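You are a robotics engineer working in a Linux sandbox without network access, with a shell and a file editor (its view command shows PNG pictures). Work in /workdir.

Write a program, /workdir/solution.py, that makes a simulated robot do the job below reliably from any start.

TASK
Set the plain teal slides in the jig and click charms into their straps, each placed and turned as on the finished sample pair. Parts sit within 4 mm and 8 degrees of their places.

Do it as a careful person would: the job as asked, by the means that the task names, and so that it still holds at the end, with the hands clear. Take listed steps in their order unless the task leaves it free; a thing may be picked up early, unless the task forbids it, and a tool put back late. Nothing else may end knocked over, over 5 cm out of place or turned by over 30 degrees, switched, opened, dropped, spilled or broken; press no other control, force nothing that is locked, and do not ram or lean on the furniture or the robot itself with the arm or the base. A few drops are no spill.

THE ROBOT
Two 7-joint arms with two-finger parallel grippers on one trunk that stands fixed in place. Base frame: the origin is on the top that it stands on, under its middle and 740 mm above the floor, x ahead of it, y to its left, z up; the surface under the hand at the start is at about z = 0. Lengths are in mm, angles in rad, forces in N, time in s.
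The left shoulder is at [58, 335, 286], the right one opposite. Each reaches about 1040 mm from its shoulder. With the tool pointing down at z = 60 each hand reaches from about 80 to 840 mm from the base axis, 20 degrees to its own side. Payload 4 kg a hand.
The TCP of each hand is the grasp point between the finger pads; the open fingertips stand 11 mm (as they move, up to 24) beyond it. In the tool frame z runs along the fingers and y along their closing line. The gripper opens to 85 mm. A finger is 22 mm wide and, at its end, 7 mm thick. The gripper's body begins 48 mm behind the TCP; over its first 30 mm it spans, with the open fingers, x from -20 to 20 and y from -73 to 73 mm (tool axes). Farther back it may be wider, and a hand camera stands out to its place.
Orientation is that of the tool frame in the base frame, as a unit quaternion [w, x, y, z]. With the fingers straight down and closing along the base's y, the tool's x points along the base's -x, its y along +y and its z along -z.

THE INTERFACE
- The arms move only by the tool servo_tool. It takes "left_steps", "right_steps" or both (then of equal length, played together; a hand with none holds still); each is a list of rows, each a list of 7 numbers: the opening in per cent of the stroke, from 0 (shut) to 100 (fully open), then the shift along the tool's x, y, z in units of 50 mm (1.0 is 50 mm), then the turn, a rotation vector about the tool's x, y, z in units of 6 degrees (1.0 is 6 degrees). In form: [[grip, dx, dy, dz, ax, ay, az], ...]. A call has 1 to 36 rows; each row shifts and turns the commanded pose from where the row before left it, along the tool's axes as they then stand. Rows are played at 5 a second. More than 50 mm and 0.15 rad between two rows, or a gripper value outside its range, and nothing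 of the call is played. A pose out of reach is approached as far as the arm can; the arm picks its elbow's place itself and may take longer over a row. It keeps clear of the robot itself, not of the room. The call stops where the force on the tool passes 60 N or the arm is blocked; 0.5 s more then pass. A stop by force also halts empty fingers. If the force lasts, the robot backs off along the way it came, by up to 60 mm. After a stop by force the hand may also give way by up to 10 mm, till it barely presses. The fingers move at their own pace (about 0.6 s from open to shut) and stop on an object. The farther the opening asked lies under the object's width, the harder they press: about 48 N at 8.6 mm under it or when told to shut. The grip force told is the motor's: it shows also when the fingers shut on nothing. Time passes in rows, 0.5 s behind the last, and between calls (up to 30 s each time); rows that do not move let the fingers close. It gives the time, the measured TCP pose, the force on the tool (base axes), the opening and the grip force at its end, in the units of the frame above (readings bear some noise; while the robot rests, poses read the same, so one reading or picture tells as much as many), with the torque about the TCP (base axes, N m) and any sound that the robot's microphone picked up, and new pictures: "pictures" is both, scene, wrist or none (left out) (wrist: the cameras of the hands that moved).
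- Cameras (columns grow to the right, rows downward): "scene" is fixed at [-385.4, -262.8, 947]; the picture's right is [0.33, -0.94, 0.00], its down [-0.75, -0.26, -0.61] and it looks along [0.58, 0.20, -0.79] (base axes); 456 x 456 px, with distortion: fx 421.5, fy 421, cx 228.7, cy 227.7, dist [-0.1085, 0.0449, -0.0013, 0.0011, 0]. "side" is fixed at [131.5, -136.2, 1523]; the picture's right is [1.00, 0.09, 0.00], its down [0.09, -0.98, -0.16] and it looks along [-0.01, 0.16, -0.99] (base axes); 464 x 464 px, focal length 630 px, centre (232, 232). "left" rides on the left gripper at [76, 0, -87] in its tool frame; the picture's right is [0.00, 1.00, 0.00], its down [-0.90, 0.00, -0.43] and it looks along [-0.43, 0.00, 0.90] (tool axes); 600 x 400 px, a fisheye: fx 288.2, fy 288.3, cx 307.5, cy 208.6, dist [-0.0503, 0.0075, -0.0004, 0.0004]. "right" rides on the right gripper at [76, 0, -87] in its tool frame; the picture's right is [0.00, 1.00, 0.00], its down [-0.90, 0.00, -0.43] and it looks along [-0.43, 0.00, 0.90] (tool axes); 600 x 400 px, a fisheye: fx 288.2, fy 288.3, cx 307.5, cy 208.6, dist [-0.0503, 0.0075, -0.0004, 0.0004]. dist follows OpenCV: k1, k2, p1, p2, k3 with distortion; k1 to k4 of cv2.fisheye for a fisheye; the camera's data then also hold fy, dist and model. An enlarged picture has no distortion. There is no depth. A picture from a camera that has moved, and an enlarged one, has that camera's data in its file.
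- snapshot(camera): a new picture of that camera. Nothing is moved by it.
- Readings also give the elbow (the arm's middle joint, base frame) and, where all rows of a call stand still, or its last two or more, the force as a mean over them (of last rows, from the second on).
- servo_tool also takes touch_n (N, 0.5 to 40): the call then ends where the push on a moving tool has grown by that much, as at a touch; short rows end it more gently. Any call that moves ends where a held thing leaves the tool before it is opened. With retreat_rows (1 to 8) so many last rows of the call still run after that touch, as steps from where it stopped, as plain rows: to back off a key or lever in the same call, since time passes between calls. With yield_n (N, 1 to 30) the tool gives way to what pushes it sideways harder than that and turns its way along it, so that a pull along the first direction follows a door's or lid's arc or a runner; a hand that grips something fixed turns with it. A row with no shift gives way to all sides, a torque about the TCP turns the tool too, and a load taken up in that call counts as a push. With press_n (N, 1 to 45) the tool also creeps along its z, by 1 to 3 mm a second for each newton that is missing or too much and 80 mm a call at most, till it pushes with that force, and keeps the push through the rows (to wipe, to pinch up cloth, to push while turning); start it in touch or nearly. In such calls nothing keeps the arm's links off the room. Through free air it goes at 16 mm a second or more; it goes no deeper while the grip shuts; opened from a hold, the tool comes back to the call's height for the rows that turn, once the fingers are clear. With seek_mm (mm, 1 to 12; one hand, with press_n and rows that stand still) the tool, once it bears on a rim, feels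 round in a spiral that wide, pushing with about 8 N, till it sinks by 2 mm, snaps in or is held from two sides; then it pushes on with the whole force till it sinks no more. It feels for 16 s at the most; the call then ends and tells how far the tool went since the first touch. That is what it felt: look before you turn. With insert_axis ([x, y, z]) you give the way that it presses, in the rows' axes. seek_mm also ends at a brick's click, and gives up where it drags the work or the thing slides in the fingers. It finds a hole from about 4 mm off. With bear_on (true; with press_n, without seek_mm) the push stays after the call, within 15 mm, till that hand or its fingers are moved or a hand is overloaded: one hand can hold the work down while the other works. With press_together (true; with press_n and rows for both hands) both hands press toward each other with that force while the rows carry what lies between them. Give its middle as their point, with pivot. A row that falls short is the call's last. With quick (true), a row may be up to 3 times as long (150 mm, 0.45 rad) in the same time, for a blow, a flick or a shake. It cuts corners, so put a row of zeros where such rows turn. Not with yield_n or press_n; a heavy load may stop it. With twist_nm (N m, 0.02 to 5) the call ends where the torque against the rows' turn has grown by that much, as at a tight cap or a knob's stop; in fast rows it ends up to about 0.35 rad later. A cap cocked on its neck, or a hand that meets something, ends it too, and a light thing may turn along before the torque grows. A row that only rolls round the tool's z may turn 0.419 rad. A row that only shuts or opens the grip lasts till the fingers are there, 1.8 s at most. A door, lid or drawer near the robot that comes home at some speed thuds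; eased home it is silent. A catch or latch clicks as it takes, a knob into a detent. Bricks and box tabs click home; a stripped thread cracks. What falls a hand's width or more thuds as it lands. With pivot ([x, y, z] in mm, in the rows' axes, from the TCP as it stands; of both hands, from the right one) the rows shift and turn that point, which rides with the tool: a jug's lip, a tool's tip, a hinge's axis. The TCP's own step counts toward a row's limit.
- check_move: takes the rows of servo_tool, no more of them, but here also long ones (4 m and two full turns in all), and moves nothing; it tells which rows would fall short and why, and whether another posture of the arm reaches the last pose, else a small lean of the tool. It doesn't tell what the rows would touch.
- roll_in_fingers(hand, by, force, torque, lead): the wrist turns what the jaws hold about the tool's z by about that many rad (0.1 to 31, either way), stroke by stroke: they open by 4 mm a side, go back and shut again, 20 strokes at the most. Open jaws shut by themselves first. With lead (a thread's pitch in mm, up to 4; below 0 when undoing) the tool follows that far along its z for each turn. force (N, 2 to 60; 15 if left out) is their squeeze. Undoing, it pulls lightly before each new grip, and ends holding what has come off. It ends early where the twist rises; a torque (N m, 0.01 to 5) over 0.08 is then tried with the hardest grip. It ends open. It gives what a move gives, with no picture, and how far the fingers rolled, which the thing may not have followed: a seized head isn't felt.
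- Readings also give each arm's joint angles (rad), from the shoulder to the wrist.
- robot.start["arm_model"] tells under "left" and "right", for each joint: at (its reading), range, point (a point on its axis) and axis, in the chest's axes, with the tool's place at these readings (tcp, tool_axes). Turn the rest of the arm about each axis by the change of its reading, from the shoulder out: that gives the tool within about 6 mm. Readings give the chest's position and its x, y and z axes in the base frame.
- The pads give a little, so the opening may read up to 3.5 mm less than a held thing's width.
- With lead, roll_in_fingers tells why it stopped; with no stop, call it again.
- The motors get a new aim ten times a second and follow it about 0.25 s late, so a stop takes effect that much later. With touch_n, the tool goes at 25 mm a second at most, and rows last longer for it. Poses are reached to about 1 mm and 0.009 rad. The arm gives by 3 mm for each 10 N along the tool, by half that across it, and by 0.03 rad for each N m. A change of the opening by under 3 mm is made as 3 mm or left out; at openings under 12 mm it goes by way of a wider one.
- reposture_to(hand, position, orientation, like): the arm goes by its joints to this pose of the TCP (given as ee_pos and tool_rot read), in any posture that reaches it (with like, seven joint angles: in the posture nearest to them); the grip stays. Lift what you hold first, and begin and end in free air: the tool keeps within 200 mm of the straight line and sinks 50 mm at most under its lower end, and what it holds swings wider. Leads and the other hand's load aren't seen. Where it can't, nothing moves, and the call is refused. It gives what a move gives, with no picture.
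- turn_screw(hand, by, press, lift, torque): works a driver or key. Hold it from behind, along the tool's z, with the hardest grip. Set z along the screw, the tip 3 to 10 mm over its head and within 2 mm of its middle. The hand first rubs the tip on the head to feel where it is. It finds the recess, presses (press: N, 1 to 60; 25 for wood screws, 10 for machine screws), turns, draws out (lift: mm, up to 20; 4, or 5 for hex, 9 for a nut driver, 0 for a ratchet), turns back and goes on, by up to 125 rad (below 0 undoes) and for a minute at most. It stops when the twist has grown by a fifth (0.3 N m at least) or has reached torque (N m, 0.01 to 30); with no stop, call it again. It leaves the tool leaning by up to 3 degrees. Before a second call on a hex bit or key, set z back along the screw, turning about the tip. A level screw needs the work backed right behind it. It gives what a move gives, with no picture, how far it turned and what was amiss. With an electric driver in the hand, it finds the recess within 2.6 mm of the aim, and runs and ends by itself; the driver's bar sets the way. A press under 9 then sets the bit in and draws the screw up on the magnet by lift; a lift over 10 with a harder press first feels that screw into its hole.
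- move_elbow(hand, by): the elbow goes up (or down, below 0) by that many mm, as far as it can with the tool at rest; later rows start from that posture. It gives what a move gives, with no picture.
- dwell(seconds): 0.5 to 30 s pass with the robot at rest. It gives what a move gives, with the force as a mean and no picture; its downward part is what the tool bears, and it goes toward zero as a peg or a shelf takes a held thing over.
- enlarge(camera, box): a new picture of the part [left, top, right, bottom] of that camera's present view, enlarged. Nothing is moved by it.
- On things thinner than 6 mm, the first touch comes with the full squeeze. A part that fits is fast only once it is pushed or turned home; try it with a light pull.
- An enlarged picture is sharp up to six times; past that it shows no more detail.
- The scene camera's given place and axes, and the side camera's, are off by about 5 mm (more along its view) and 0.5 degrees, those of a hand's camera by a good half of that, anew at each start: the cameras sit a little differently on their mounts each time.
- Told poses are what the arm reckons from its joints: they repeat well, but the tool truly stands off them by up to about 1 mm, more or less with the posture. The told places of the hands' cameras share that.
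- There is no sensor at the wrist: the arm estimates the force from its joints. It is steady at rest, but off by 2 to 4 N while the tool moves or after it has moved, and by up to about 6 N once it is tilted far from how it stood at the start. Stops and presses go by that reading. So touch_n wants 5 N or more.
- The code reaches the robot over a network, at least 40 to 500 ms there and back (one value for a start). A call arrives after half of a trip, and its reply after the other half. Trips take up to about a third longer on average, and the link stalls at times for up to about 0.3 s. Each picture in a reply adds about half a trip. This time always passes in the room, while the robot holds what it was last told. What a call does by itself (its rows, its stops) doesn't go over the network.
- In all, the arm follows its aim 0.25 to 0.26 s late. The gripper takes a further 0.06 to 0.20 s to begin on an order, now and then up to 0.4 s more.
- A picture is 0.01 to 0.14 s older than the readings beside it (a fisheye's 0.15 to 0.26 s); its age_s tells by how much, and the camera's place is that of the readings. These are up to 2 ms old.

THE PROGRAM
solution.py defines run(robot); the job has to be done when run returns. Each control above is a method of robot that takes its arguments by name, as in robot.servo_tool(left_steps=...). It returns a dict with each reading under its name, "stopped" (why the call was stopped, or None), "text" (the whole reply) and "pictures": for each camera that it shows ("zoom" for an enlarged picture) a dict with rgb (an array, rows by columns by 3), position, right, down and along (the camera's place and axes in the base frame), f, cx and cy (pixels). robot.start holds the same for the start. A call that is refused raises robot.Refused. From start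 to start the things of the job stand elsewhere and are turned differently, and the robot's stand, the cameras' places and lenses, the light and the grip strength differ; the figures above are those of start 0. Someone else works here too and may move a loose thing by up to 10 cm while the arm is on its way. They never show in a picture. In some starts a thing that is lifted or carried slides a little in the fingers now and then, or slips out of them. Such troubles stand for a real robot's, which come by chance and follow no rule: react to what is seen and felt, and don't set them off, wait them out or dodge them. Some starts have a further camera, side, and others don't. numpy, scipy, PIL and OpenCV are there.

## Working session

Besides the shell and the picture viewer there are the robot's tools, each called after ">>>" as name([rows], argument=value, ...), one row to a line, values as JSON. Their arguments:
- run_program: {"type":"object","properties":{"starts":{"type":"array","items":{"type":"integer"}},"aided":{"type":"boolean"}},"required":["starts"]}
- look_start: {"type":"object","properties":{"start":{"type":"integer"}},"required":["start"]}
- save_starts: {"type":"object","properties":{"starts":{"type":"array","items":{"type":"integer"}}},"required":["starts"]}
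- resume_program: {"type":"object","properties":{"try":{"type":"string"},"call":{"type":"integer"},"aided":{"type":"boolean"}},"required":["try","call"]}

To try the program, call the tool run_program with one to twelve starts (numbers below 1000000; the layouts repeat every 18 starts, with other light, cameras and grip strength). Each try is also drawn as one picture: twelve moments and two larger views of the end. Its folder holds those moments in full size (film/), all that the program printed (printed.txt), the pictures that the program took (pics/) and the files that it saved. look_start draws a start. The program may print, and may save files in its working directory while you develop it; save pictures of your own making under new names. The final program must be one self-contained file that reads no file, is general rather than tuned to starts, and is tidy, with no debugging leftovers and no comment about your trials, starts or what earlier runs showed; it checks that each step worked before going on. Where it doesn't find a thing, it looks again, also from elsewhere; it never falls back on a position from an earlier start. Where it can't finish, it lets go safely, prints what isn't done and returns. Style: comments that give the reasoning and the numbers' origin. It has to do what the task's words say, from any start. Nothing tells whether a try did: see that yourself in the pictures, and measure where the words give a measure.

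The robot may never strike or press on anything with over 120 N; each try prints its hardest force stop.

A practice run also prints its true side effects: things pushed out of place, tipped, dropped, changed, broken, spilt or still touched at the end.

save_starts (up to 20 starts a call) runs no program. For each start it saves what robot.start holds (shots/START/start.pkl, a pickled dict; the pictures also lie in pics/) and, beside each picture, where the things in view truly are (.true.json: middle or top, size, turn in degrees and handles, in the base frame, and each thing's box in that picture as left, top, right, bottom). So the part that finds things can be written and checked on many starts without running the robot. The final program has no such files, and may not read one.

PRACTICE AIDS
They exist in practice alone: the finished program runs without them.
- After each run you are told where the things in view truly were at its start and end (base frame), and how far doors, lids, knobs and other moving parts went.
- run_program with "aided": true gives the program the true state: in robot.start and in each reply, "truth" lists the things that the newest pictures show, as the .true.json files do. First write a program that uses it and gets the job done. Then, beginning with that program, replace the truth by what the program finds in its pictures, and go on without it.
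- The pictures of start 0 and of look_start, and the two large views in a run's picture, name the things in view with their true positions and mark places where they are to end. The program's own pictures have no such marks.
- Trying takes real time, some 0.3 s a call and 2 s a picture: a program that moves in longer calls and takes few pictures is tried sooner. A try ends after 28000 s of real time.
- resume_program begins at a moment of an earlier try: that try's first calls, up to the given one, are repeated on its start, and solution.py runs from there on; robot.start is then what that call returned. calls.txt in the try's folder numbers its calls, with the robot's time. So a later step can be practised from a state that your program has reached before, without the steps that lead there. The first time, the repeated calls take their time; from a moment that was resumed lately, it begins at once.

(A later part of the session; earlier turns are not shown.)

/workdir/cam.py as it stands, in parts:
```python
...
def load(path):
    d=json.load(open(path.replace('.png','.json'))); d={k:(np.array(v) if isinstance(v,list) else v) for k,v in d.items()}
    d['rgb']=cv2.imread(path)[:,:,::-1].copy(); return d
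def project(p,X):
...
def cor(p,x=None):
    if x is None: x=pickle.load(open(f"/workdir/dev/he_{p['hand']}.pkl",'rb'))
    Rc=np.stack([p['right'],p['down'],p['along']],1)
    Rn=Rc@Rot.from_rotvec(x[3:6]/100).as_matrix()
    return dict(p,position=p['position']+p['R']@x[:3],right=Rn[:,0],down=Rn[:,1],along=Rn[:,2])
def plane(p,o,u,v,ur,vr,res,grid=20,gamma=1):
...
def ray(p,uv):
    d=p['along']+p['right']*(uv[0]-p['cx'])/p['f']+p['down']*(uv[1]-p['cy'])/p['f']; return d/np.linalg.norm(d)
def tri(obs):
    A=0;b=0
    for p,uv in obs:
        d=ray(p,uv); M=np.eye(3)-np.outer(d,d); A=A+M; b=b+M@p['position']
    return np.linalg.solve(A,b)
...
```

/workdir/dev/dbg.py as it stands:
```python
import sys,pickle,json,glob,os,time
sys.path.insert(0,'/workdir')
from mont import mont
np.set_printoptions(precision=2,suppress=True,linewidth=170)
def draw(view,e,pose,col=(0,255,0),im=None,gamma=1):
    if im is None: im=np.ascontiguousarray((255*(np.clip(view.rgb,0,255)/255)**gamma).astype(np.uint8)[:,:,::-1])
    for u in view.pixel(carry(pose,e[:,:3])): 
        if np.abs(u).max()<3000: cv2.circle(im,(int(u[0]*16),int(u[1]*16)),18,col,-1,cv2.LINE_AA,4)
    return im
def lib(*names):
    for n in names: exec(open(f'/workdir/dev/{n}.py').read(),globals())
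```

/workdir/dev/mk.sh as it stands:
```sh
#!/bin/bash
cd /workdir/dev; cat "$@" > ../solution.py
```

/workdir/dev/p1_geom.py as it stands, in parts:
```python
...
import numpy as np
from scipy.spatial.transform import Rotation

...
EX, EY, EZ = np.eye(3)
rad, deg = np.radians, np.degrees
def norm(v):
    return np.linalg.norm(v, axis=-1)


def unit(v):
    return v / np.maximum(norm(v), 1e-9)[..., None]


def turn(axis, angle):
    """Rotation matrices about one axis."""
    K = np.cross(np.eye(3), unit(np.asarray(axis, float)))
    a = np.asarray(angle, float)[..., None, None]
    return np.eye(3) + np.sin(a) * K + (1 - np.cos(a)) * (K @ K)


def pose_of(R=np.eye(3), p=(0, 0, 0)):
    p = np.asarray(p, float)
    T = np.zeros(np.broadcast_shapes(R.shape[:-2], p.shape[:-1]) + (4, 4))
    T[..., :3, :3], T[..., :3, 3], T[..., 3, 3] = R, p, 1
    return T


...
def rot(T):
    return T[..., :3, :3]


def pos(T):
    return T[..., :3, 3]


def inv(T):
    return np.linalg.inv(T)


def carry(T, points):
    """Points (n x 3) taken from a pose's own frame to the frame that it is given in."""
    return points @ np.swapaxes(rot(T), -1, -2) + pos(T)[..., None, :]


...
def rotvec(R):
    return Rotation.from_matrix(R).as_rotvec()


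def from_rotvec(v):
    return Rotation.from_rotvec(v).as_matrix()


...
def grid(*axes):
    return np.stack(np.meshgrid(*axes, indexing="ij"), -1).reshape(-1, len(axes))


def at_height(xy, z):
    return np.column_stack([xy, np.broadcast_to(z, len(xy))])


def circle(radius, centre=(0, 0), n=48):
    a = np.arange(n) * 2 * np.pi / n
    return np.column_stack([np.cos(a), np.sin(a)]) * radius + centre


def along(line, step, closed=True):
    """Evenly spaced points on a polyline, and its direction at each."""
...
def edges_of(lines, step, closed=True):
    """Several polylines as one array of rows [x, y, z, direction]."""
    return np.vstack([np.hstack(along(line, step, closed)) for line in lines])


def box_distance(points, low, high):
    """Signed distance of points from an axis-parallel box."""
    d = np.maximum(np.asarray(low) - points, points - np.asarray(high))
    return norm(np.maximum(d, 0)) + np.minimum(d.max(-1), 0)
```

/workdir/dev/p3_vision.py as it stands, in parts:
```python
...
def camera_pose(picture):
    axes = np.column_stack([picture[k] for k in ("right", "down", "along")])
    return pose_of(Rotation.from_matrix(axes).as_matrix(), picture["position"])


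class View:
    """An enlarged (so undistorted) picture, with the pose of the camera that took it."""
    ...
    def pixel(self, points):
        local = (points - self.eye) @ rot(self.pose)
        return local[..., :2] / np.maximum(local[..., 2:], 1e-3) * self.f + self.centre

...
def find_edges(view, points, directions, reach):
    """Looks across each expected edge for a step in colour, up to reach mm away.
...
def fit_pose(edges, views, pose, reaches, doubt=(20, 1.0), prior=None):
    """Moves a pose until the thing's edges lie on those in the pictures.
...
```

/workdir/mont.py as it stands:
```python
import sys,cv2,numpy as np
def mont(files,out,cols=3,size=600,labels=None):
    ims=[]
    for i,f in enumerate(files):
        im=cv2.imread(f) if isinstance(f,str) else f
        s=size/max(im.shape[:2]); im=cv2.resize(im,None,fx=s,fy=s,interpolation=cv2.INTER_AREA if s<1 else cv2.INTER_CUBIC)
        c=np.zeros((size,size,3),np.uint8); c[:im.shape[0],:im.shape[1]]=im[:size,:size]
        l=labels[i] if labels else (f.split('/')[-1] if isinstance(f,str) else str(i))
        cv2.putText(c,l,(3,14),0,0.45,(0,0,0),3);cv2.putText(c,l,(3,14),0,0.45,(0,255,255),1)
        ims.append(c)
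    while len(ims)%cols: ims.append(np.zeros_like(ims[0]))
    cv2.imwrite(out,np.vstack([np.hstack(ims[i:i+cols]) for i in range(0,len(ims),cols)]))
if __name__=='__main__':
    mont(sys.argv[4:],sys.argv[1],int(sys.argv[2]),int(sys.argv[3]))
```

View /tmp/m1.png

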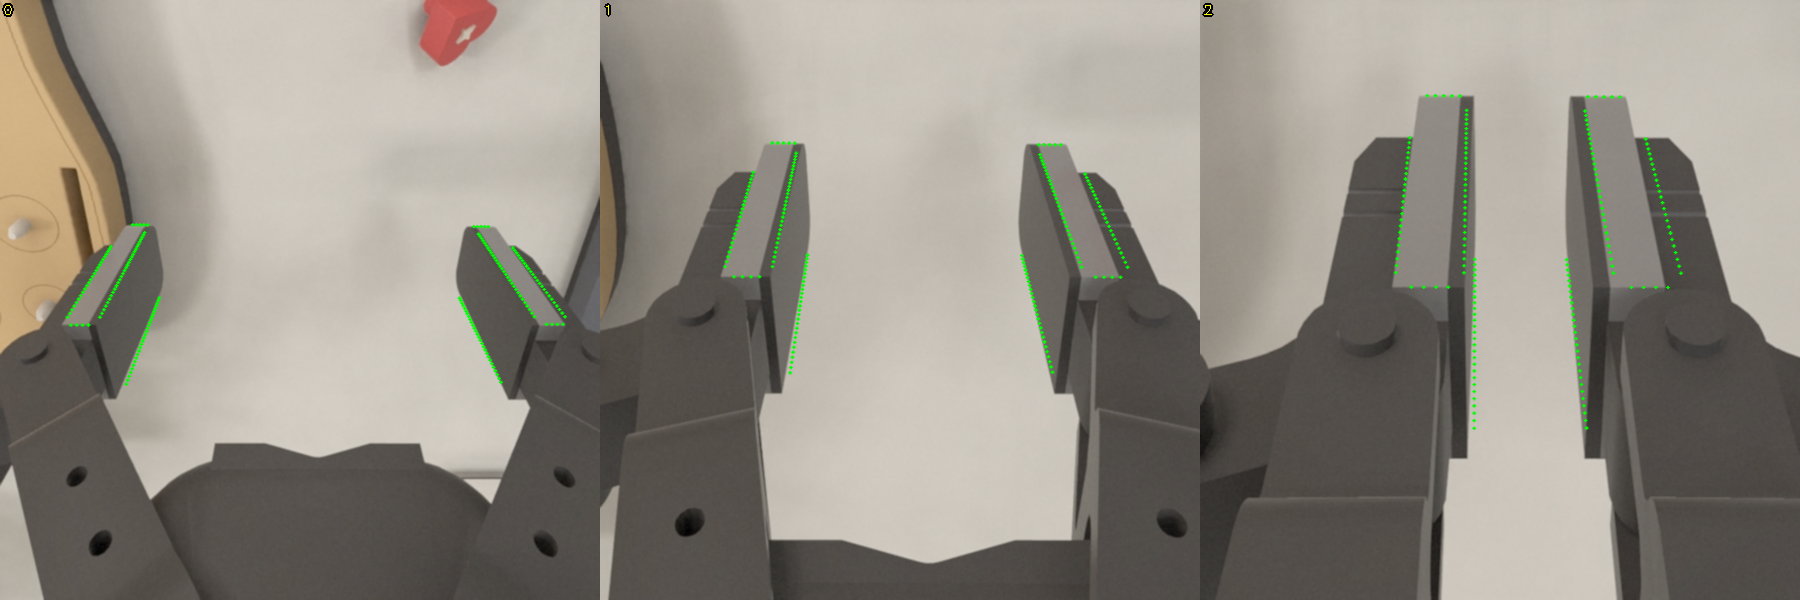

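```bash
cd /workdir; cat > /tmp/a.py <<'E'
exec(open('/workdir/dev/p1_geom.py').read()); exec(open('/workdir/dev/dbg.py').read()); lib('p3_vision')
from scipy.optimize import least_squares
L=pickle.load(open('runs/005_start0/log.pkl','rb'))[:3]
def tip(gap): return 11-44+np.sqrt(57.5**2-(37-(85-gap)/2)**2)
def lines(gap,P):
    h=gap/2;T=tip(gap);out=[]
    for s in(-1,1):
        out+=[[(11,s*(h+P[0]),T-36),(11,s*(h+P[0]),T-6)],[(11,s*(h+P[1]),T-36),(11,s*(h+P[1]),T-14)],
          [(11,s*(h+2),T-P[2]),(11,s*(h+5.5),T-P[2])],[(11-1,s*(h+1.),T-P[3]),(11-1,s*(h+5.5),T-P[3])],
          [(-P[5],s*(h+P[4]),T-34),(-P[5],s*(h+P[4]),T-6)]]
    return out
P=np.array([1.3,6.25,37.5,1.5,0,11])
vs=[]
for p in L:
    v=View(p,inv(pose_of(p['R'],p['t']))@camera_pose(p)); v.gap=p['gap']; vs.append(v)
x=pickle.load(open('dev/he_right.pkl','rb'))
C=vs[0].pose; Ct=pose_of(rot(C)@from_rotvec(x[3:]/100),pos(C)+x[:3]); T=C@inv(Ct)
def E(v,T,P):
    out=[]
    for l,n in zip(lines(v.gap,P),[30,22,6,6,28]*2):
        a,b=np.array(l); out.append(np.hstack([a+(b-a)*np.linspace(0,1,n)[:,None],np.tile(unit(b-a),(n,1))]))
    return np.vstack(out)
for reach in (1,.7,.5,.4,.3,.3):
    obs=[]
    for v in vs:
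        e=E(v,T,P); X=carry(T,e[:,:3]); a,o,c=find_edges(v,X,e[:,3:]@rot(T).T,reach); obs.append((X+a*o[:,None],a,c>4))
    def res(x):
        Tn=pose_of(from_rotvec(x[3:6]/100)@rot(T),pos(T)+x[:3])
        return np.concatenate([((carry(Tn,E(v,T,P+np.r_[x[6:],0])[:,:3])-X)*a).sum(1)[ok] for v,(X,a,ok) in zip(vs,obs)])
    s=least_squares(res,np.zeros(11),loss='cauchy',f_scale=reach/4); x=s.x
    T=pose_of(from_rotvec(x[3:6]/100)@rot(T),pos(T)+x[:3]); P=P+np.r_[x[6:],0]
    Cn=inv(T)@C; print(P,np.median(np.abs(s.fun)),pos(Cn)-pos(C),deg(rotvec(rot(C).T@rot(Cn))))
T0=T
for use in ([0],[1],[2],[0,1,2]):
    T,sh=fit_pose(lambda v,T:E(v,T,P),[vs[i] for i in use],T0,[.5,.4,.3,.3])
    Cn=inv(T)@C; print(use,sh,pos(Cn)-pos(C),deg(rotvec(rot(C).T@rot(Cn))),pos(T))
    for i in use:
        r=[]
        for l in lines(vs[i].gap,P):
            e=edges_of([l],1,False); a,o,c=find_edges(vs[i],carry(T,e[:,:3]),e[:,3:]@rot(T).T,.5); r.append(np.median(o))
        print('   ',np.array(r))
E
python3 /tmp/a.py
```

```text
[ 1.43  6.48 46.74 11.18  0.   11.  ] 0.0408885896696472 [ -0.27  -3.19 -11.91] [ 0.09  0.32 -0.19]
[     1.53      6.56 -12072.17 -12107.73      0.03     11.  ] 0.02665431991193401 [   -0.24   -25.35 12106.99] [ 0.09  0.17 -0.12]
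[     1.53      6.56 -12039.39 -12042.13      0.03     11.  ] 4.050801139499917 [   68.39 -2136.16 11697.78] [ 18.8  -10.67   0.08]
[     1.53      6.56 -12039.39 -12042.13      0.03     11.  ] nan [   68.39 -2136.16 11697.78] [ 18.8  -10.67   0.08]
[     1.53      6.56 -12039.39 -12042.13      0.03     11.  ] nan [   68.39 -2136.16 11697.78] [ 18.8  -10.67   0.08]
[     1.53      6.56 -12039.39 -12042.13      0.03     11.  ] nan [   68.39 -2136.16 11697.78] [ 18.8  -10.67   0.08]
[0] 0.0 [   68.39 -2136.16 11697.78] [ 18.8  -10.67   0.08] [  3810.28     56.54 -11287.38]
    [-38.11 -38.12  -8.51  -8.31 -38.11 -38.16 -38.18   6.25   6.43 -38.16]
[1] 0.0 [   68.39 -2136.16 11697.78] [ 18.8  -10.67   0.08] [  3810.28     56.54 -11287.38]
    [-23.02 -23.03   2.23   0.22 -23.02 -23.04 -23.05  -6.47  -6.47 -23.03]
[2] 0.0 [   68.39 -2136.16 11697.78] [ 18.8  -10.67   0.08] [  3810.28     56.54 -11287.38]
    [-15.56 -15.57   1.38  -1.21 -15.56 -15.57 -15.57  -1.53  -1.39 -15.56]
[0, 1, 2] 0.0 [   68.39 -2136.16 11697.78] [ 18.8  -10.67   0.08] [  3810.28     56.54 -11287.38]
    [-38.11 -38.12  -8.51  -8.31 -38.11 -38.16 -38.18   6.25   6.43 -38.16]
    [-23.02 -23.03   2.23   0.22 -23.02 -23.04 -23.05  -6.47  -6.47 -23.03]
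    [-15.56 -15.57   1.38  -1.21 -15.56 -15.57 -15.57  -1.53  -1.39 -15.56]
numpy/_core/fromnumeric.py:3860: RuntimeWarning: Mean of empty slice.
  return _methods._mean(a, axis=axis, dtype=dtype,
numpy/_core/_methods.py:144: RuntimeWarning: invalid value encountered in scalar divide
  ret = ret.dtype.type(ret / rcount)
```

```bash
cd /workdir; sed -i 's/P+np.r_\[x\[6:\],0\]/P+np.r_[x[6:8],0,x[8:10],0]/g; s/np.zeros(11)/np.zeros(10)/' /tmp/a.py; python3 /tmp/a.py
```

```text
[ 1.43  6.48 37.5   1.93  0.   11.  ] 0.04090741364149367 [-0.21 -3.19 -2.71] [ 0.08  0.32 -0.19]
[ 1.53  6.56 37.5   1.92  0.01 11.  ] 0.02694948693209457 [-0.09 -2.83 -2.72] [ 0.04  0.19 -0.12]
[ 1.53  6.57 37.5   1.92  0.01 11.  ] 0.025375823606002487 [-0.09 -2.84 -2.72] [ 0.04  0.19 -0.13]
[ 1.54  6.57 37.5   1.92  0.01 11.  ] 0.0243745407492965 [-0.08 -2.85 -2.71] [ 0.04  0.2  -0.13]
[ 1.54  6.57 37.5   1.93  0.02 11.  ] 0.0233951550358489 [-0.06 -2.87 -2.7 ] [ 0.02  0.2  -0.13]
[ 1.54  6.57 37.5   1.94  0.02 11.  ] 0.023163923030117252 [-0.05 -2.87 -2.7 ] [ 0.01  0.2  -0.13]
[0] 0.9945652173913043 [ 0.04 -2.78 -2.59] [-0.06  0.17 -0.11] [0.06 2.39 2.68]
    [ 0.01 -0.   -0.01  0.03 -0.02 -0.03  0.   -0.03  0.05  0.05]
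[1] 1.0 [ 0.26 -2.73 -2.81] [-0.08  0.17 -0.08] [-0.15  2.35  2.92]
    [ 0.   -0.01  0.    0.    0.01 -0.    0.01 -0.   -0.   -0.01]
[2] 1.0 [-0.2  -2.83 -2.61] [ 0.05  0.18 -0.09] [0.12 2.42 2.55]
    [-0.02  0.01  0.    0.    0.01  0.01 -0.01 -0.    0.   -0.01]
[0, 1, 2] 0.9981884057971014 [-0.05 -2.88 -2.68] [ 0.01  0.21 -0.14] [0.03 2.4  2.67]
    [ 0.   -0.01 -0.03  0.04 -0.03 -0.03 -0.   -0.03  0.02  0.05]
    [-0.01 -0.   -0.01 -0.02  0.01 -0.11 -0.11 -0.02 -0.02 -0.09]
    [-0.01  0.01 -0.01  0.    0.04  0.04  0.02 -0.01 -0.01  0.03]
```

```bash
cd /workdir; cat > /tmp/b.py <<'E'
import sys; sys.path.insert(0,'/workdir')
from cam import *
from scipy.optimize import least_squares
np.set_printoptions(precision=2,suppress=True)
L4=[cor(p) for p in pickle.load(open('runs/004_start0/log.pkl','rb'))]
L5=[cor(p) for p in pickle.load(open('runs/005_start0/log.pkl','rb'))]
ims=[]
for p,o,yaw in [(L4[28],[590,83,70],0),(L4[28],[590,113,70],0),(L4[28],[626,83,70],0),(L4[28],[626,113,70],0),(L4[29],[590,7,70],0),(L4[29],[590,-23,70],0),(L4[15],[247,-239,15.5],-37+90),(L5[15],[457,-95,15.5],46+90)]:
    a=np.radians(yaw); f=np.array([np.cos(a),np.sin(a),0]); r=np.array([np.sin(a),-np.cos(a),0])
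    ims.append(plane(p,o,r,-f,(-16,16),(-16,16),.07,4))
cv2.imwrite('/tmp/m1.png',np.vstack([np.hstack(ims[:4]),np.hstack(ims[4:])]))
E
python3 /tmp/b.py
```

```text
(no output)
```

View /tmp/m1.png

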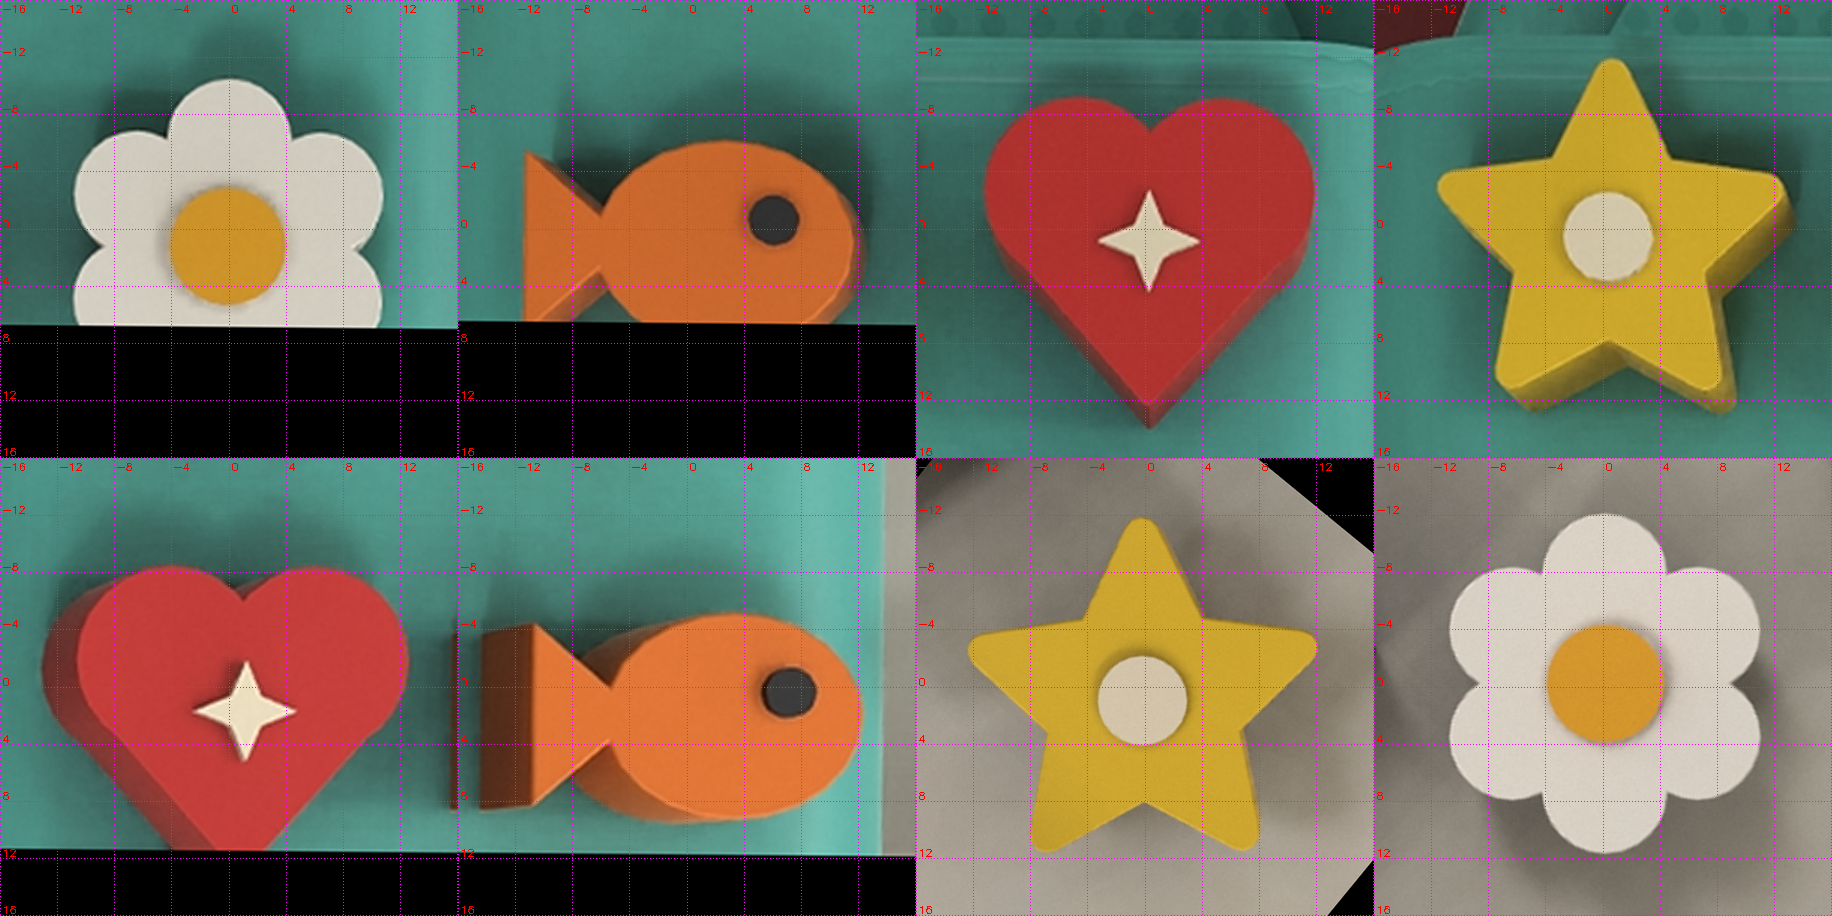

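```bash
cd /workdir; cat > /tmp/b.py <<'E'
import sys; sys.path.insert(0,'/workdir')
from cam import *
from mont import mont
np.set_printoptions(precision=0,suppress=True)
ims=[]
def line(im,p,a,b,col,k):
    X=np.linspace(a,b,40); ok=((X-p['position'])@p['along'])>100; uv=project(p,X)[ok]*k
    uv=uv[np.abs(uv-228*k).max(1)<300*k]
    if len(uv)>1: cv2.polylines(im,[uv.astype(np.int32)],False,col,1,cv2.LINE_AA)
def box(im,p,lo,hi,col,k):
    for i in range(3):
        for a in(lo,hi):
            for b in(lo,hi):
                P=np.zeros(3);Q=np.zeros(3);P[i]=lo[i];Q[i]=hi[i];P[(i+1)%3]=Q[(i+1)%3]=a[(i+1)%3];P[(i+2)%3]=Q[(i+2)%3]=b[(i+2)%3]; line(im,p,P,Q,col,k)
for s,c,J in[(0,'scene',(310,45)),(3,'scene',(310,45)),(8,'side',(310,45)),(12,'scene',(260,-155)),(15,'scene',(260,-5)),(17,'scene',(310,-5))]:
    p=pickle.load(open(f'shots/{s}/start.pkl','rb'))['pictures'][c]; k=1.4
    im=cv2.resize(p['rgb'][:,:,::-1],None,fx=k,fy=k,interpolation=cv2.INTER_CUBIC)
    box(im,p,(-100,-35,95),(70,35,140),(0,255,0),k); box(im,p,(-52,-52,0),(52,52,45),(0,255,0),k); line(im,p,(0,0,130),(-250,0,900),(0,0,255),k)
    for x in(400,450): line(im,p,(J[0]+x,-1200,0),(J[0]+x,1200,0),(255,0,0),k)
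    for y in(650,700): line(im,p,(-200,J[1]+y,0),(900,J[1]+y,0),(255,0,255),k)
    box(im,p,(J[0]-130,J[1]-800,0),(J[0]+230,J[1]-440,30),(0,255,255),k)
    ims.append(im)
mont(ims,'/tmp/m1.png',3,640)
E
python3 /tmp/b.py
```

```text
(no output)
```

View /tmp/m1.png

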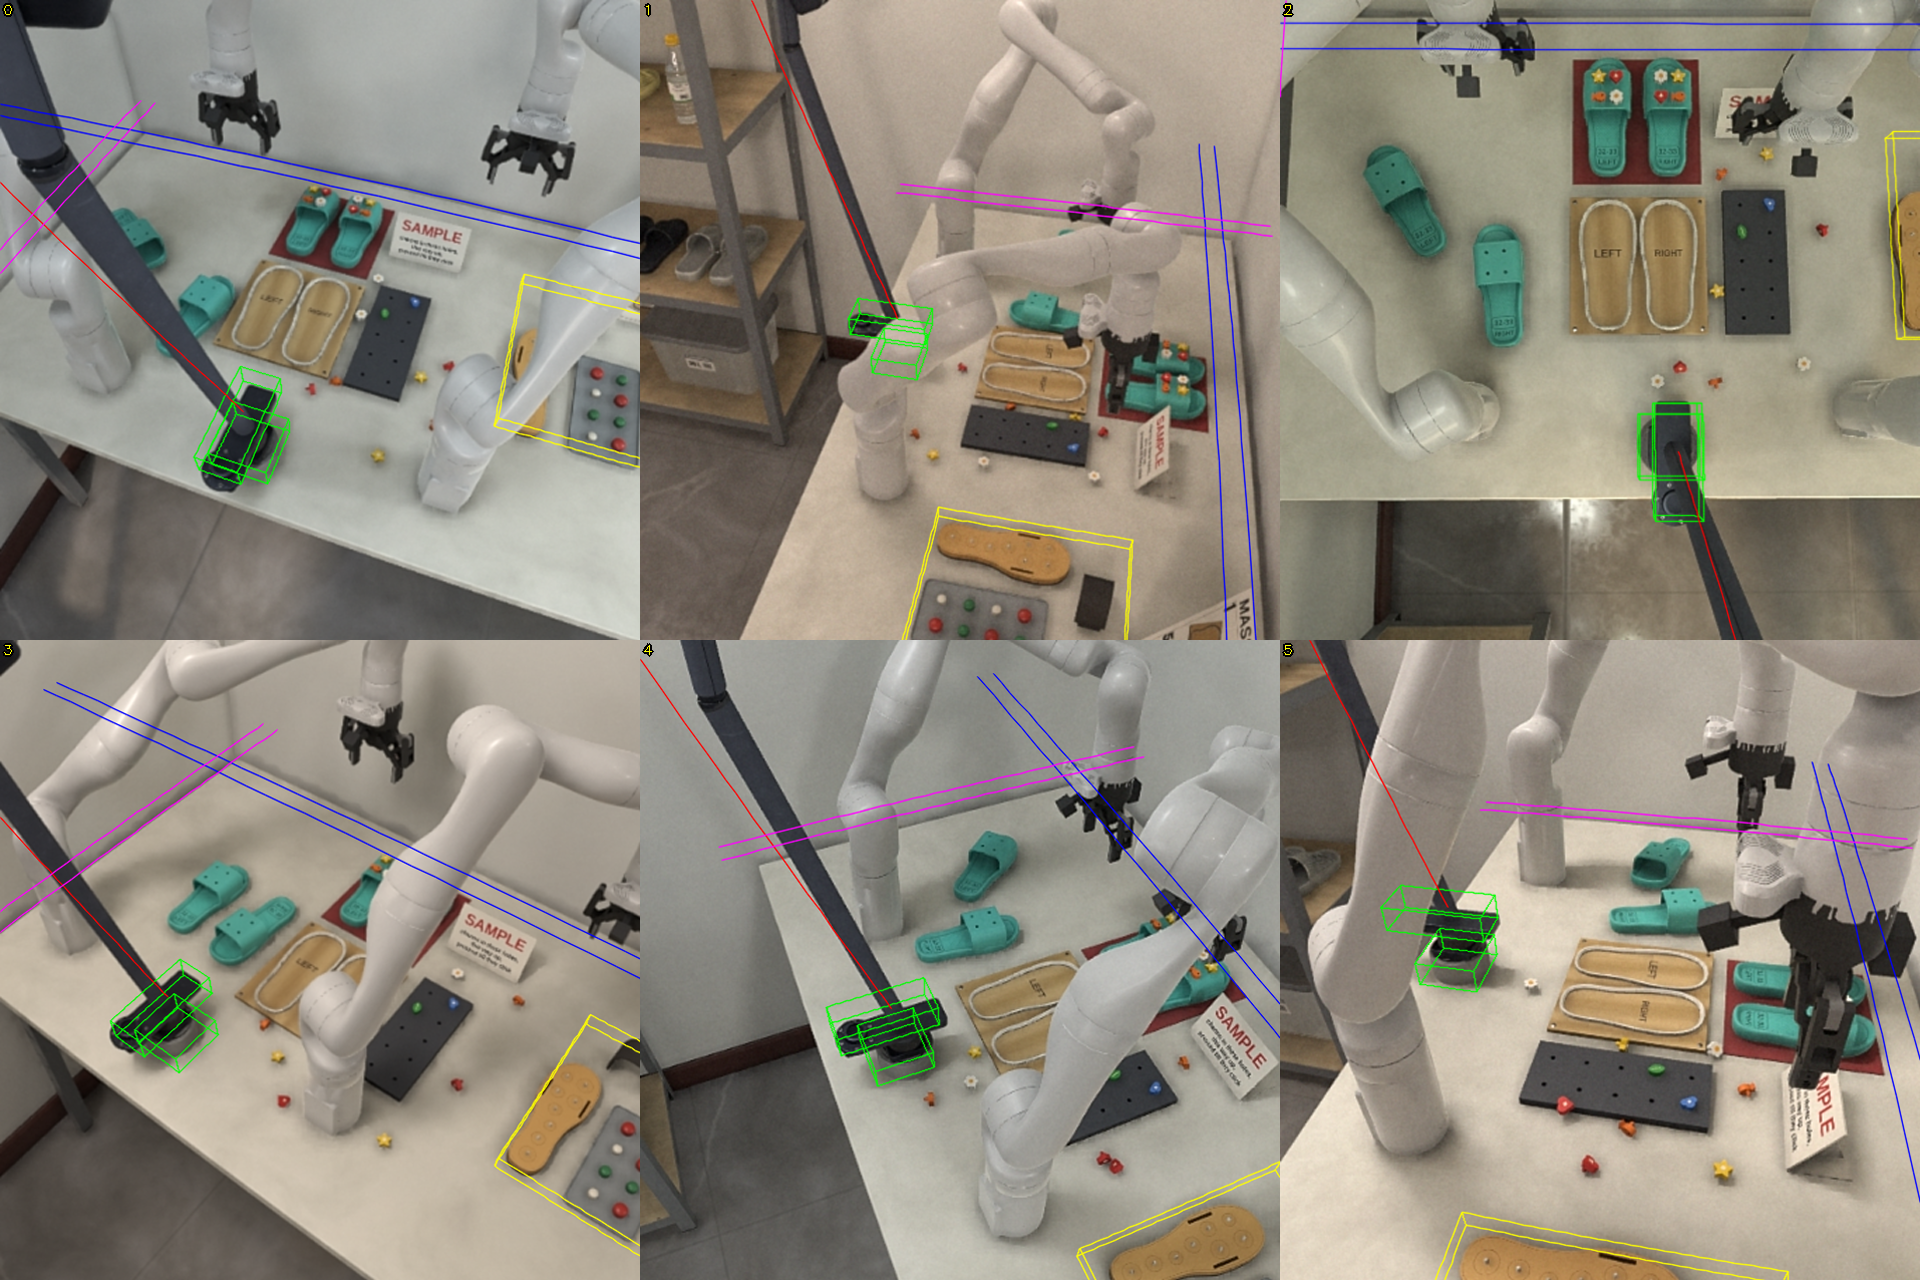

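```bash
cd /workdir; cat > /tmp/b.py <<'E'
import sys; sys.path.insert(0,'/workdir')
from cam import *
np.set_printoptions(precision=0,suppress=True)
L5=[cor(p) for p in pickle.load(open('runs/005_start0/log.pkl','rb'))]
p=L5[8]; k=600/450
s=pickle.load(open('shots/0/start.pkl','rb'))['pictures']['scene']
def und(p,uv):
    K=np.array([[p['f'],0,p['cx']],[0,p['fy'],p['cy']],[0,0,1]]); a=cv2.undistortPoints(np.array([[uv]],float),K,p['dist'])[0,0]; return a*p['f']+[p['cx'],p['cy']]
print(tri([(p,np.array((315,226))*k),(s,und(s,np.array((247,384))/1.4))]), tri([(p,np.array((332,256))*k),(s,und(s,np.array((278,394))/1.4))]))
for uv in[(313,205),(315,226),(222,275),(195,450)]:
    d=ray(p,np.array(uv)*k); print([p['position']+d*(y-p['position'][1])/d[1] for y in(0,30)])
s=pickle.load(open('shots/3/start.pkl','rb'))['pictures']['scene']
for uv in[(247,305),(158,45)]:
    d=ray(s,und(s,np.array(uv)/1.4)); print(s['position']+d*(0-s['position'][1])/d[1])
E
python3 /tmp/b.py
```

```text
[ 71.  17. 101.] [ 64. -34.  98.]
[array([74.,  0., 78.]), array([ 90.,  30., 103.])]
[array([73.,  0., 95.]), array([ 90.,  30., 118.])]
[array([ -6.,   0., 102.]), array([ 20.,  30., 124.])]
[array([-28.,   0., 217.]), array([  0.,  30., 226.])]
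[-20.   0. 161.]
[-144.    0.  731.]
```

```bash
cd /workdir; cat > dev/p2_parts.py <<'E'
# ---------------------------------------------------------------------------------------------
# The gripper and the parts.  Sizes are from the robot's description, or were measured on
# enlarged pictures from the hand cameras.
# ---------------------------------------------------------------------------------------------

STROKE = 85.0       # the gripper's widest opening
PAD_HALF = 11.0     # half a finger's width
DOWN = np.diag([-1.0, 1.0, -1.0])   # fingers straight down, closing along the base's y


def fingertip(gap):
    """How far the tips stand beyond the TCP: they swing on 57.5 mm links, from 11 to 24.5 mm."""
    return np.sqrt(57.5 ** 2 - (gap / 2 - 5.5) ** 2) - 33


def gripper_boxes(gap):
    """The hand as boxes (low corner, high corner) in the tool frame; the first four are thin."""
    h, tip = gap / 2, fingertip(gap)
    finger = [((-PAD_HALF, h, tip - 37.5), (PAD_HALF, h + 7.5, tip)),     # pad
              ((-7.5, h + 6, tip - 40), (7.5, h + 13.5, tip - 6)),        # its backing
              ((-15, h + 1, tip - 60), (15, h + 33, tip - 39)),           # knuckle
              ((-20, min(h, 10), -92), (20, max(66, h + 33), -55))]       # links
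    both = [box for (a, b) in finger
            for box in ((a, b), ((a[0], -b[1], a[2]), (b[0], -a[1], b[2])))]
    return np.array(both + [((-20, -42, -102), (20, 42, -48)),            # palm
                            ((-56, -17, -123), (-30, 17, -84)),           # connector
                            ((35, -15, -125), (98, 15, -83)),             # camera
                            ((30, -45, -170), (76, 45, -134))])           # wrist module


def box_skin(low, high, step):
    axes = [np.linspace(a, b, int(np.ceil((b - a) / step)) + 1) for a, b in zip(low, high)]
    points = grid(*axes)
    return points[box_distance(points, low, high) > -1e-6]


@lru_cache(maxsize=None)
def gripper_skin(gap):
    """Rows [x, y, z, margin] on the hand: the fingers need little room, the rest gets more."""
    boxes = gripper_boxes(gap)
    fingers = np.vstack([box_skin(*box, 5.5) for box in boxes[:4]])
    body = np.vstack([box_skin(*box, 17) for box in boxes[4:]]
                     + [at_height(circle(38, n=14), z) for z in range(-102, -230, -25)])
    return np.vstack([at_height(fingers, 0), at_height(body, 4)])


def pad_edges(gap):
    """The edges of both pads that a hand's own camera sees sharply, in the tool frame."""
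    h, tip, x = gap / 2, fingertip(gap), PAD_HALF
    lines = np.array([[(x, h + 1.54, tip - 36), (x, h + 1.54, tip - 6)],      # light strip, inside
                      [(x, h + 6.57, tip - 36), (x, h + 6.57, tip - 14)],     # and outside
                      [(x, h + 2, tip - 37.5), (x, h + 6, tip - 37.5)],       # its rear end
                      [(x - 1, h + 1, tip - 1.94), (x - 1, h + 6, tip - 1.94)],   # rounded tip
                      [(-x, h, tip - 34), (-x, h, tip - 6)]])                 # far edge
    return edges_of([*lines, *(lines * (1, -1, 1))], 0.7, closed=False)


def spikes(n, outer, inner):
    """A star's outline, with one point up."""
    return circle(1, n=2 * n)[:, ::-1] * np.tile([outer, inner], n)[:, None]


HEAD = 8.0          # thickness of a charm's head
PEG = 8.0           # length of the peg under it
PEG_RADIUS = 3.0    # it tapers to 1.7 mm over its last 2 mm
EMBLEM = 0.8        # the emblem stands this far out of the face


class Shape:
    """A kind of charm.  Its frame: origin where the peg meets the head, z out of the face."""

    SCALE = 20      # cells per mm of the outline's distance table
    HALF = 16       # which reaches this many mm from the peg

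    def __init__(self, name, pieces, emblem, symmetry, grips, rounding=0.0):
        self.name, self.symmetry, self.grips = name, symmetry, rad(grips)
        size = 2 * self.HALF * self.SCALE + 1
        cells = np.zeros((size, size), np.uint8)
        for piece in pieces:
            corners = np.round((np.array(piece) + self.HALF) * self.SCALE * 16).astype(np.int32)
            cv2.fillPoly(cells, [corners], 1, shift=4)
        if rounding:
            width = 2 * round(rounding * self.SCALE) + 1
            disc = cv2.getStructuringElement(cv2.MORPH_ELLIPSE, (width, width))
            cells = cv2.morphologyEx(cells, cv2.MORPH_OPEN, disc)
        inside, outside = (cv2.distanceTransform(c, cv2.DIST_L2, 0) for c in (cells, 1 - cells))
        self.table = (outside - inside) / self.SCALE
        contour = cv2.findContours(cells, cv2.RETR_EXTERNAL, cv2.CHAIN_APPROX_NONE)[0][0]
        self.outline = contour[::-1, 0] / self.SCALE - self.HALF      # counter-clockwise
        self.rim, heading = along(self.outline, 0.2)
        heading = unit(np.roll(self.rim, -1, 0) - np.roll(self.rim, 1, 0))
        self.outward = heading[:, ::-1] * (1, -1)
        self.bend = np.arccos(np.clip(np.sum(np.roll(heading, 2, 0) * np.roll(heading, -2, 0), 1),
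                                      -1, 1))
        self.corners = (self.bend > 0.9) & (self.bend == maximum_filter1d(self.bend, 9, mode="wrap"))
        self.emblem = np.array(emblem)
        self.fixed_edges = np.vstack([
            edges_of([at_height(self.outline, z) for z in (0, HEAD)], 1.0),
            edges_of([at_height(self.emblem, HEAD + EMBLEM), at_height(circle(1.7), -PEG),
                      at_height(circle(PEG_RADIUS), 0)], 1.0)])
        self.skin = np.vstack([at_height(self.rim[::8], z) for z in (0, HEAD / 2, HEAD)]
                              + [at_height(circle(r, n=8), z)
                                 for r, z in ((1.7, -PEG), (PEG_RADIUS, 2 - PEG), (PEG_RADIUS, -3))]
                              + [at_height(self.emblem[::4], HEAD + EMBLEM)])

    def distance(self, points):
        """Signed distance (roughly) of points in the charm's frame from the charm."""
        xy, z = points[..., :2], points[..., 2]
        near = np.clip(xy, -self.HALF, self.HALF)
        cell = np.round((near + self.HALF) * self.SCALE).astype(int)
        head = np.maximum(self.table[cell[..., 1], cell[..., 0]] + norm(xy - near),
                          np.abs(z - HEAD / 2) - HEAD / 2)
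        radius = np.interp(z, (-PEG, 2 - PEG), (1.7, PEG_RADIUS))
        return np.minimum(head, np.maximum(norm(xy) - radius, np.abs(z + PEG / 2 - 1) - PEG / 2 - 1))

    def edges_from(self, eye):
        """Creases and outlines that can be seen from a point given in the charm's frame."""
        facing = np.sum(self.outward * (eye[:2] - self.rim), 1) > 0
        upright = self.corners | ((facing != np.roll(facing, 1)) & (self.bend < 0.9))
        upright &= ~np.roll(upright, 1) & ~np.roll(upright, 2)
        walls = [(*xy, z, 0, 0, 1) for xy in self.rim[upright] for z in np.arange(1, HEAD)]
        side = np.cross(unit(eye * (1, 1, 0) + 1e-6), EZ)
        peg = edges_of([[s * 1.7 - PEG * EZ, s * PEG_RADIUS + (2 - PEG) * EZ, s * PEG_RADIUS]
                        for s in (side, -side)], 1.0, closed=False)
        e = np.vstack([self.fixed_edges, peg, np.reshape(walls, (-1, 6))])
        sight = unit(eye - e[:, :3])
        steps = np.array([0.5, 1, 1.7, 2.5, 3.5, 5, 6.5, 8, 10, 12, 14, 17, 20])
        clear = self.distance(e[:, None, :3] + sight[:, None] * steps[:, None]).min(1) > -0.17
        return e[clear & (norm(np.cross(sight, e[:, 3:])) > 0.3)]

    def edges(self, view, pose):
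        return self.edges_from(carry(inv(pose), view.eye[None])[0])


# grips: the closing lines (degrees from the charm's x) on which flat pads hold a head squarely.
SHAPES = {shape.name: shape for shape in (
    Shape("heart", [circle(6.5, (5, 3.5)), circle(6.5, (-5, 3.5)),
                    [(0, -11.5), (10.6, 0.4), (0, 4), (-10.6, 0.4)]],
          spikes(4, 3.5, 1.2), 1, (90, 0)),
    Shape("fish", [circle(np.array([8.9, 7.1]), (2.5, 0)), [(-11.4, 6.3), (-11.4, -6.3), (-4, 0)]],
          circle(1.75, (5.9, 1.5)), 1, (90, 0)),
    Shape("star", [spikes(5, 14.2, 7.0)], circle(3.05), 5, range(18, 180, 36), rounding=1.2),
    Shape("flower", [circle(7.2)] + [circle(4.3, c) for c in circle(7.2, n=6)[:, ::-1]],
          circle(4.0), 6, (0, 60, 120)))}


E
sed -i '1i from functools import lru_cache\n' dev/p1_geom.py; sed -i 's/^from scipy.spatial.transform import Rotation/from scipy.ndimage import maximum_filter1d\n&/' dev/p1_geom.py
cat > /tmp/a.py <<'E'
exec(open('/workdir/dev/p1_geom.py').read()); exec(open('/workdir/dev/dbg.py').read()); lib('p2_parts','p3_vision')
import cam
L4=[cam.cor(p) for p in pickle.load(open('runs/004_start0/log.pkl','rb'))]
L5=[cam.cor(p) for p in pickle.load(open('runs/005_start0/log.pkl','rb'))]
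V=lambda p:View(p,camera_pose(p))
ims=[]
def P(c,yaw,tilt): 
    R=turn(EZ,rad(yaw))@turn(EX,rad(tilt)); return pose_of(R,c)
for nm,ps,T in [('star',L4[15:19],P((247,-239,8),-37,0)),('flower',L5[15:18],P((457,-95,8),46,0)),('heart',L4[11:15],P((291,-288,7),-41,-45)),('heart',L5[13:15],P((155,-52,10),-153,-90)),('fish',L4[29:30],P((590,-23,63),-90,0))]:
    S=SHAPES[nm]; vs=[V(p) for p in ps]
    t=time.time(); T,sh=fit_pose(S.edges,vs,T,[3,2,1.5,1,1,.6]); print(nm,time.time()-t,sh,pos(T),deg(np.arccos(T[2,2])),S.corners.sum(),len(gripper_skin(30)))
    for v in vs[:3]:
        T1,sh=fit_pose(S.edges,[v],T,[.6,.4,.4],(1,.1)); print('  ',sh,pos(T1)-pos(T))
        im=draw(v,S.edges(v,T1),T1); u=v.pixel(pos(T1)).astype(int); ims.append(cv2.getRectSubPix(im,(400,400),(float(u[0]),float(u[1]))))
mont(ims,'/tmp/m1.png',4,400)
E
python3 /tmp/a.py
```

```text
star 0.16700124740600586 0.9291736930860034 [ 246.62 -239.93    9.94] 0.804878185702373 5 920
   0.9798657718120806 [-0.07  0.01 -0.08]
   1.0 [-0.14 -0.1   0.22]
   0.9733333333333334 [ 0.28 -0.12  0.23]
flower 0.1242222785949707 0.6571969696969697 [457.06 -95.09   8.31] 3.120934016550338 6 920
   0.7028985507246377 [-0.04 -0.11  1.48]
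   0.4896907216494845 [-0.23 -0.09  0.18]
   0.6581632653061225 [-0.45  0.48  0.66]
heart 0.1483449935913086 0.580441640378549 [ 291.39 -288.06    8.07] 44.50349861650212 2 920
   0.7133333333333334 [-0.18  0.05  0.24]
   0.7195121951219512 [-0.06 -0.03  0.38]
   0.5875 [0.2  0.04 0.42]
heart 0.07309937477111816 0.7689655172413793 [154.88 -51.6    9.08] 89.8509757337078 2 920
   0.7544910179640718 [-0.04  0.1   0.02]
   0.7886178861788617 [ 0.03 -0.06  0.12]
fish 0.0379939079284668 0.949685534591195 [587.73 -21.03  66.94] 1.6751074966987276 4 920
   0.9245283018867925 [0.01 0.02 0.04]
```

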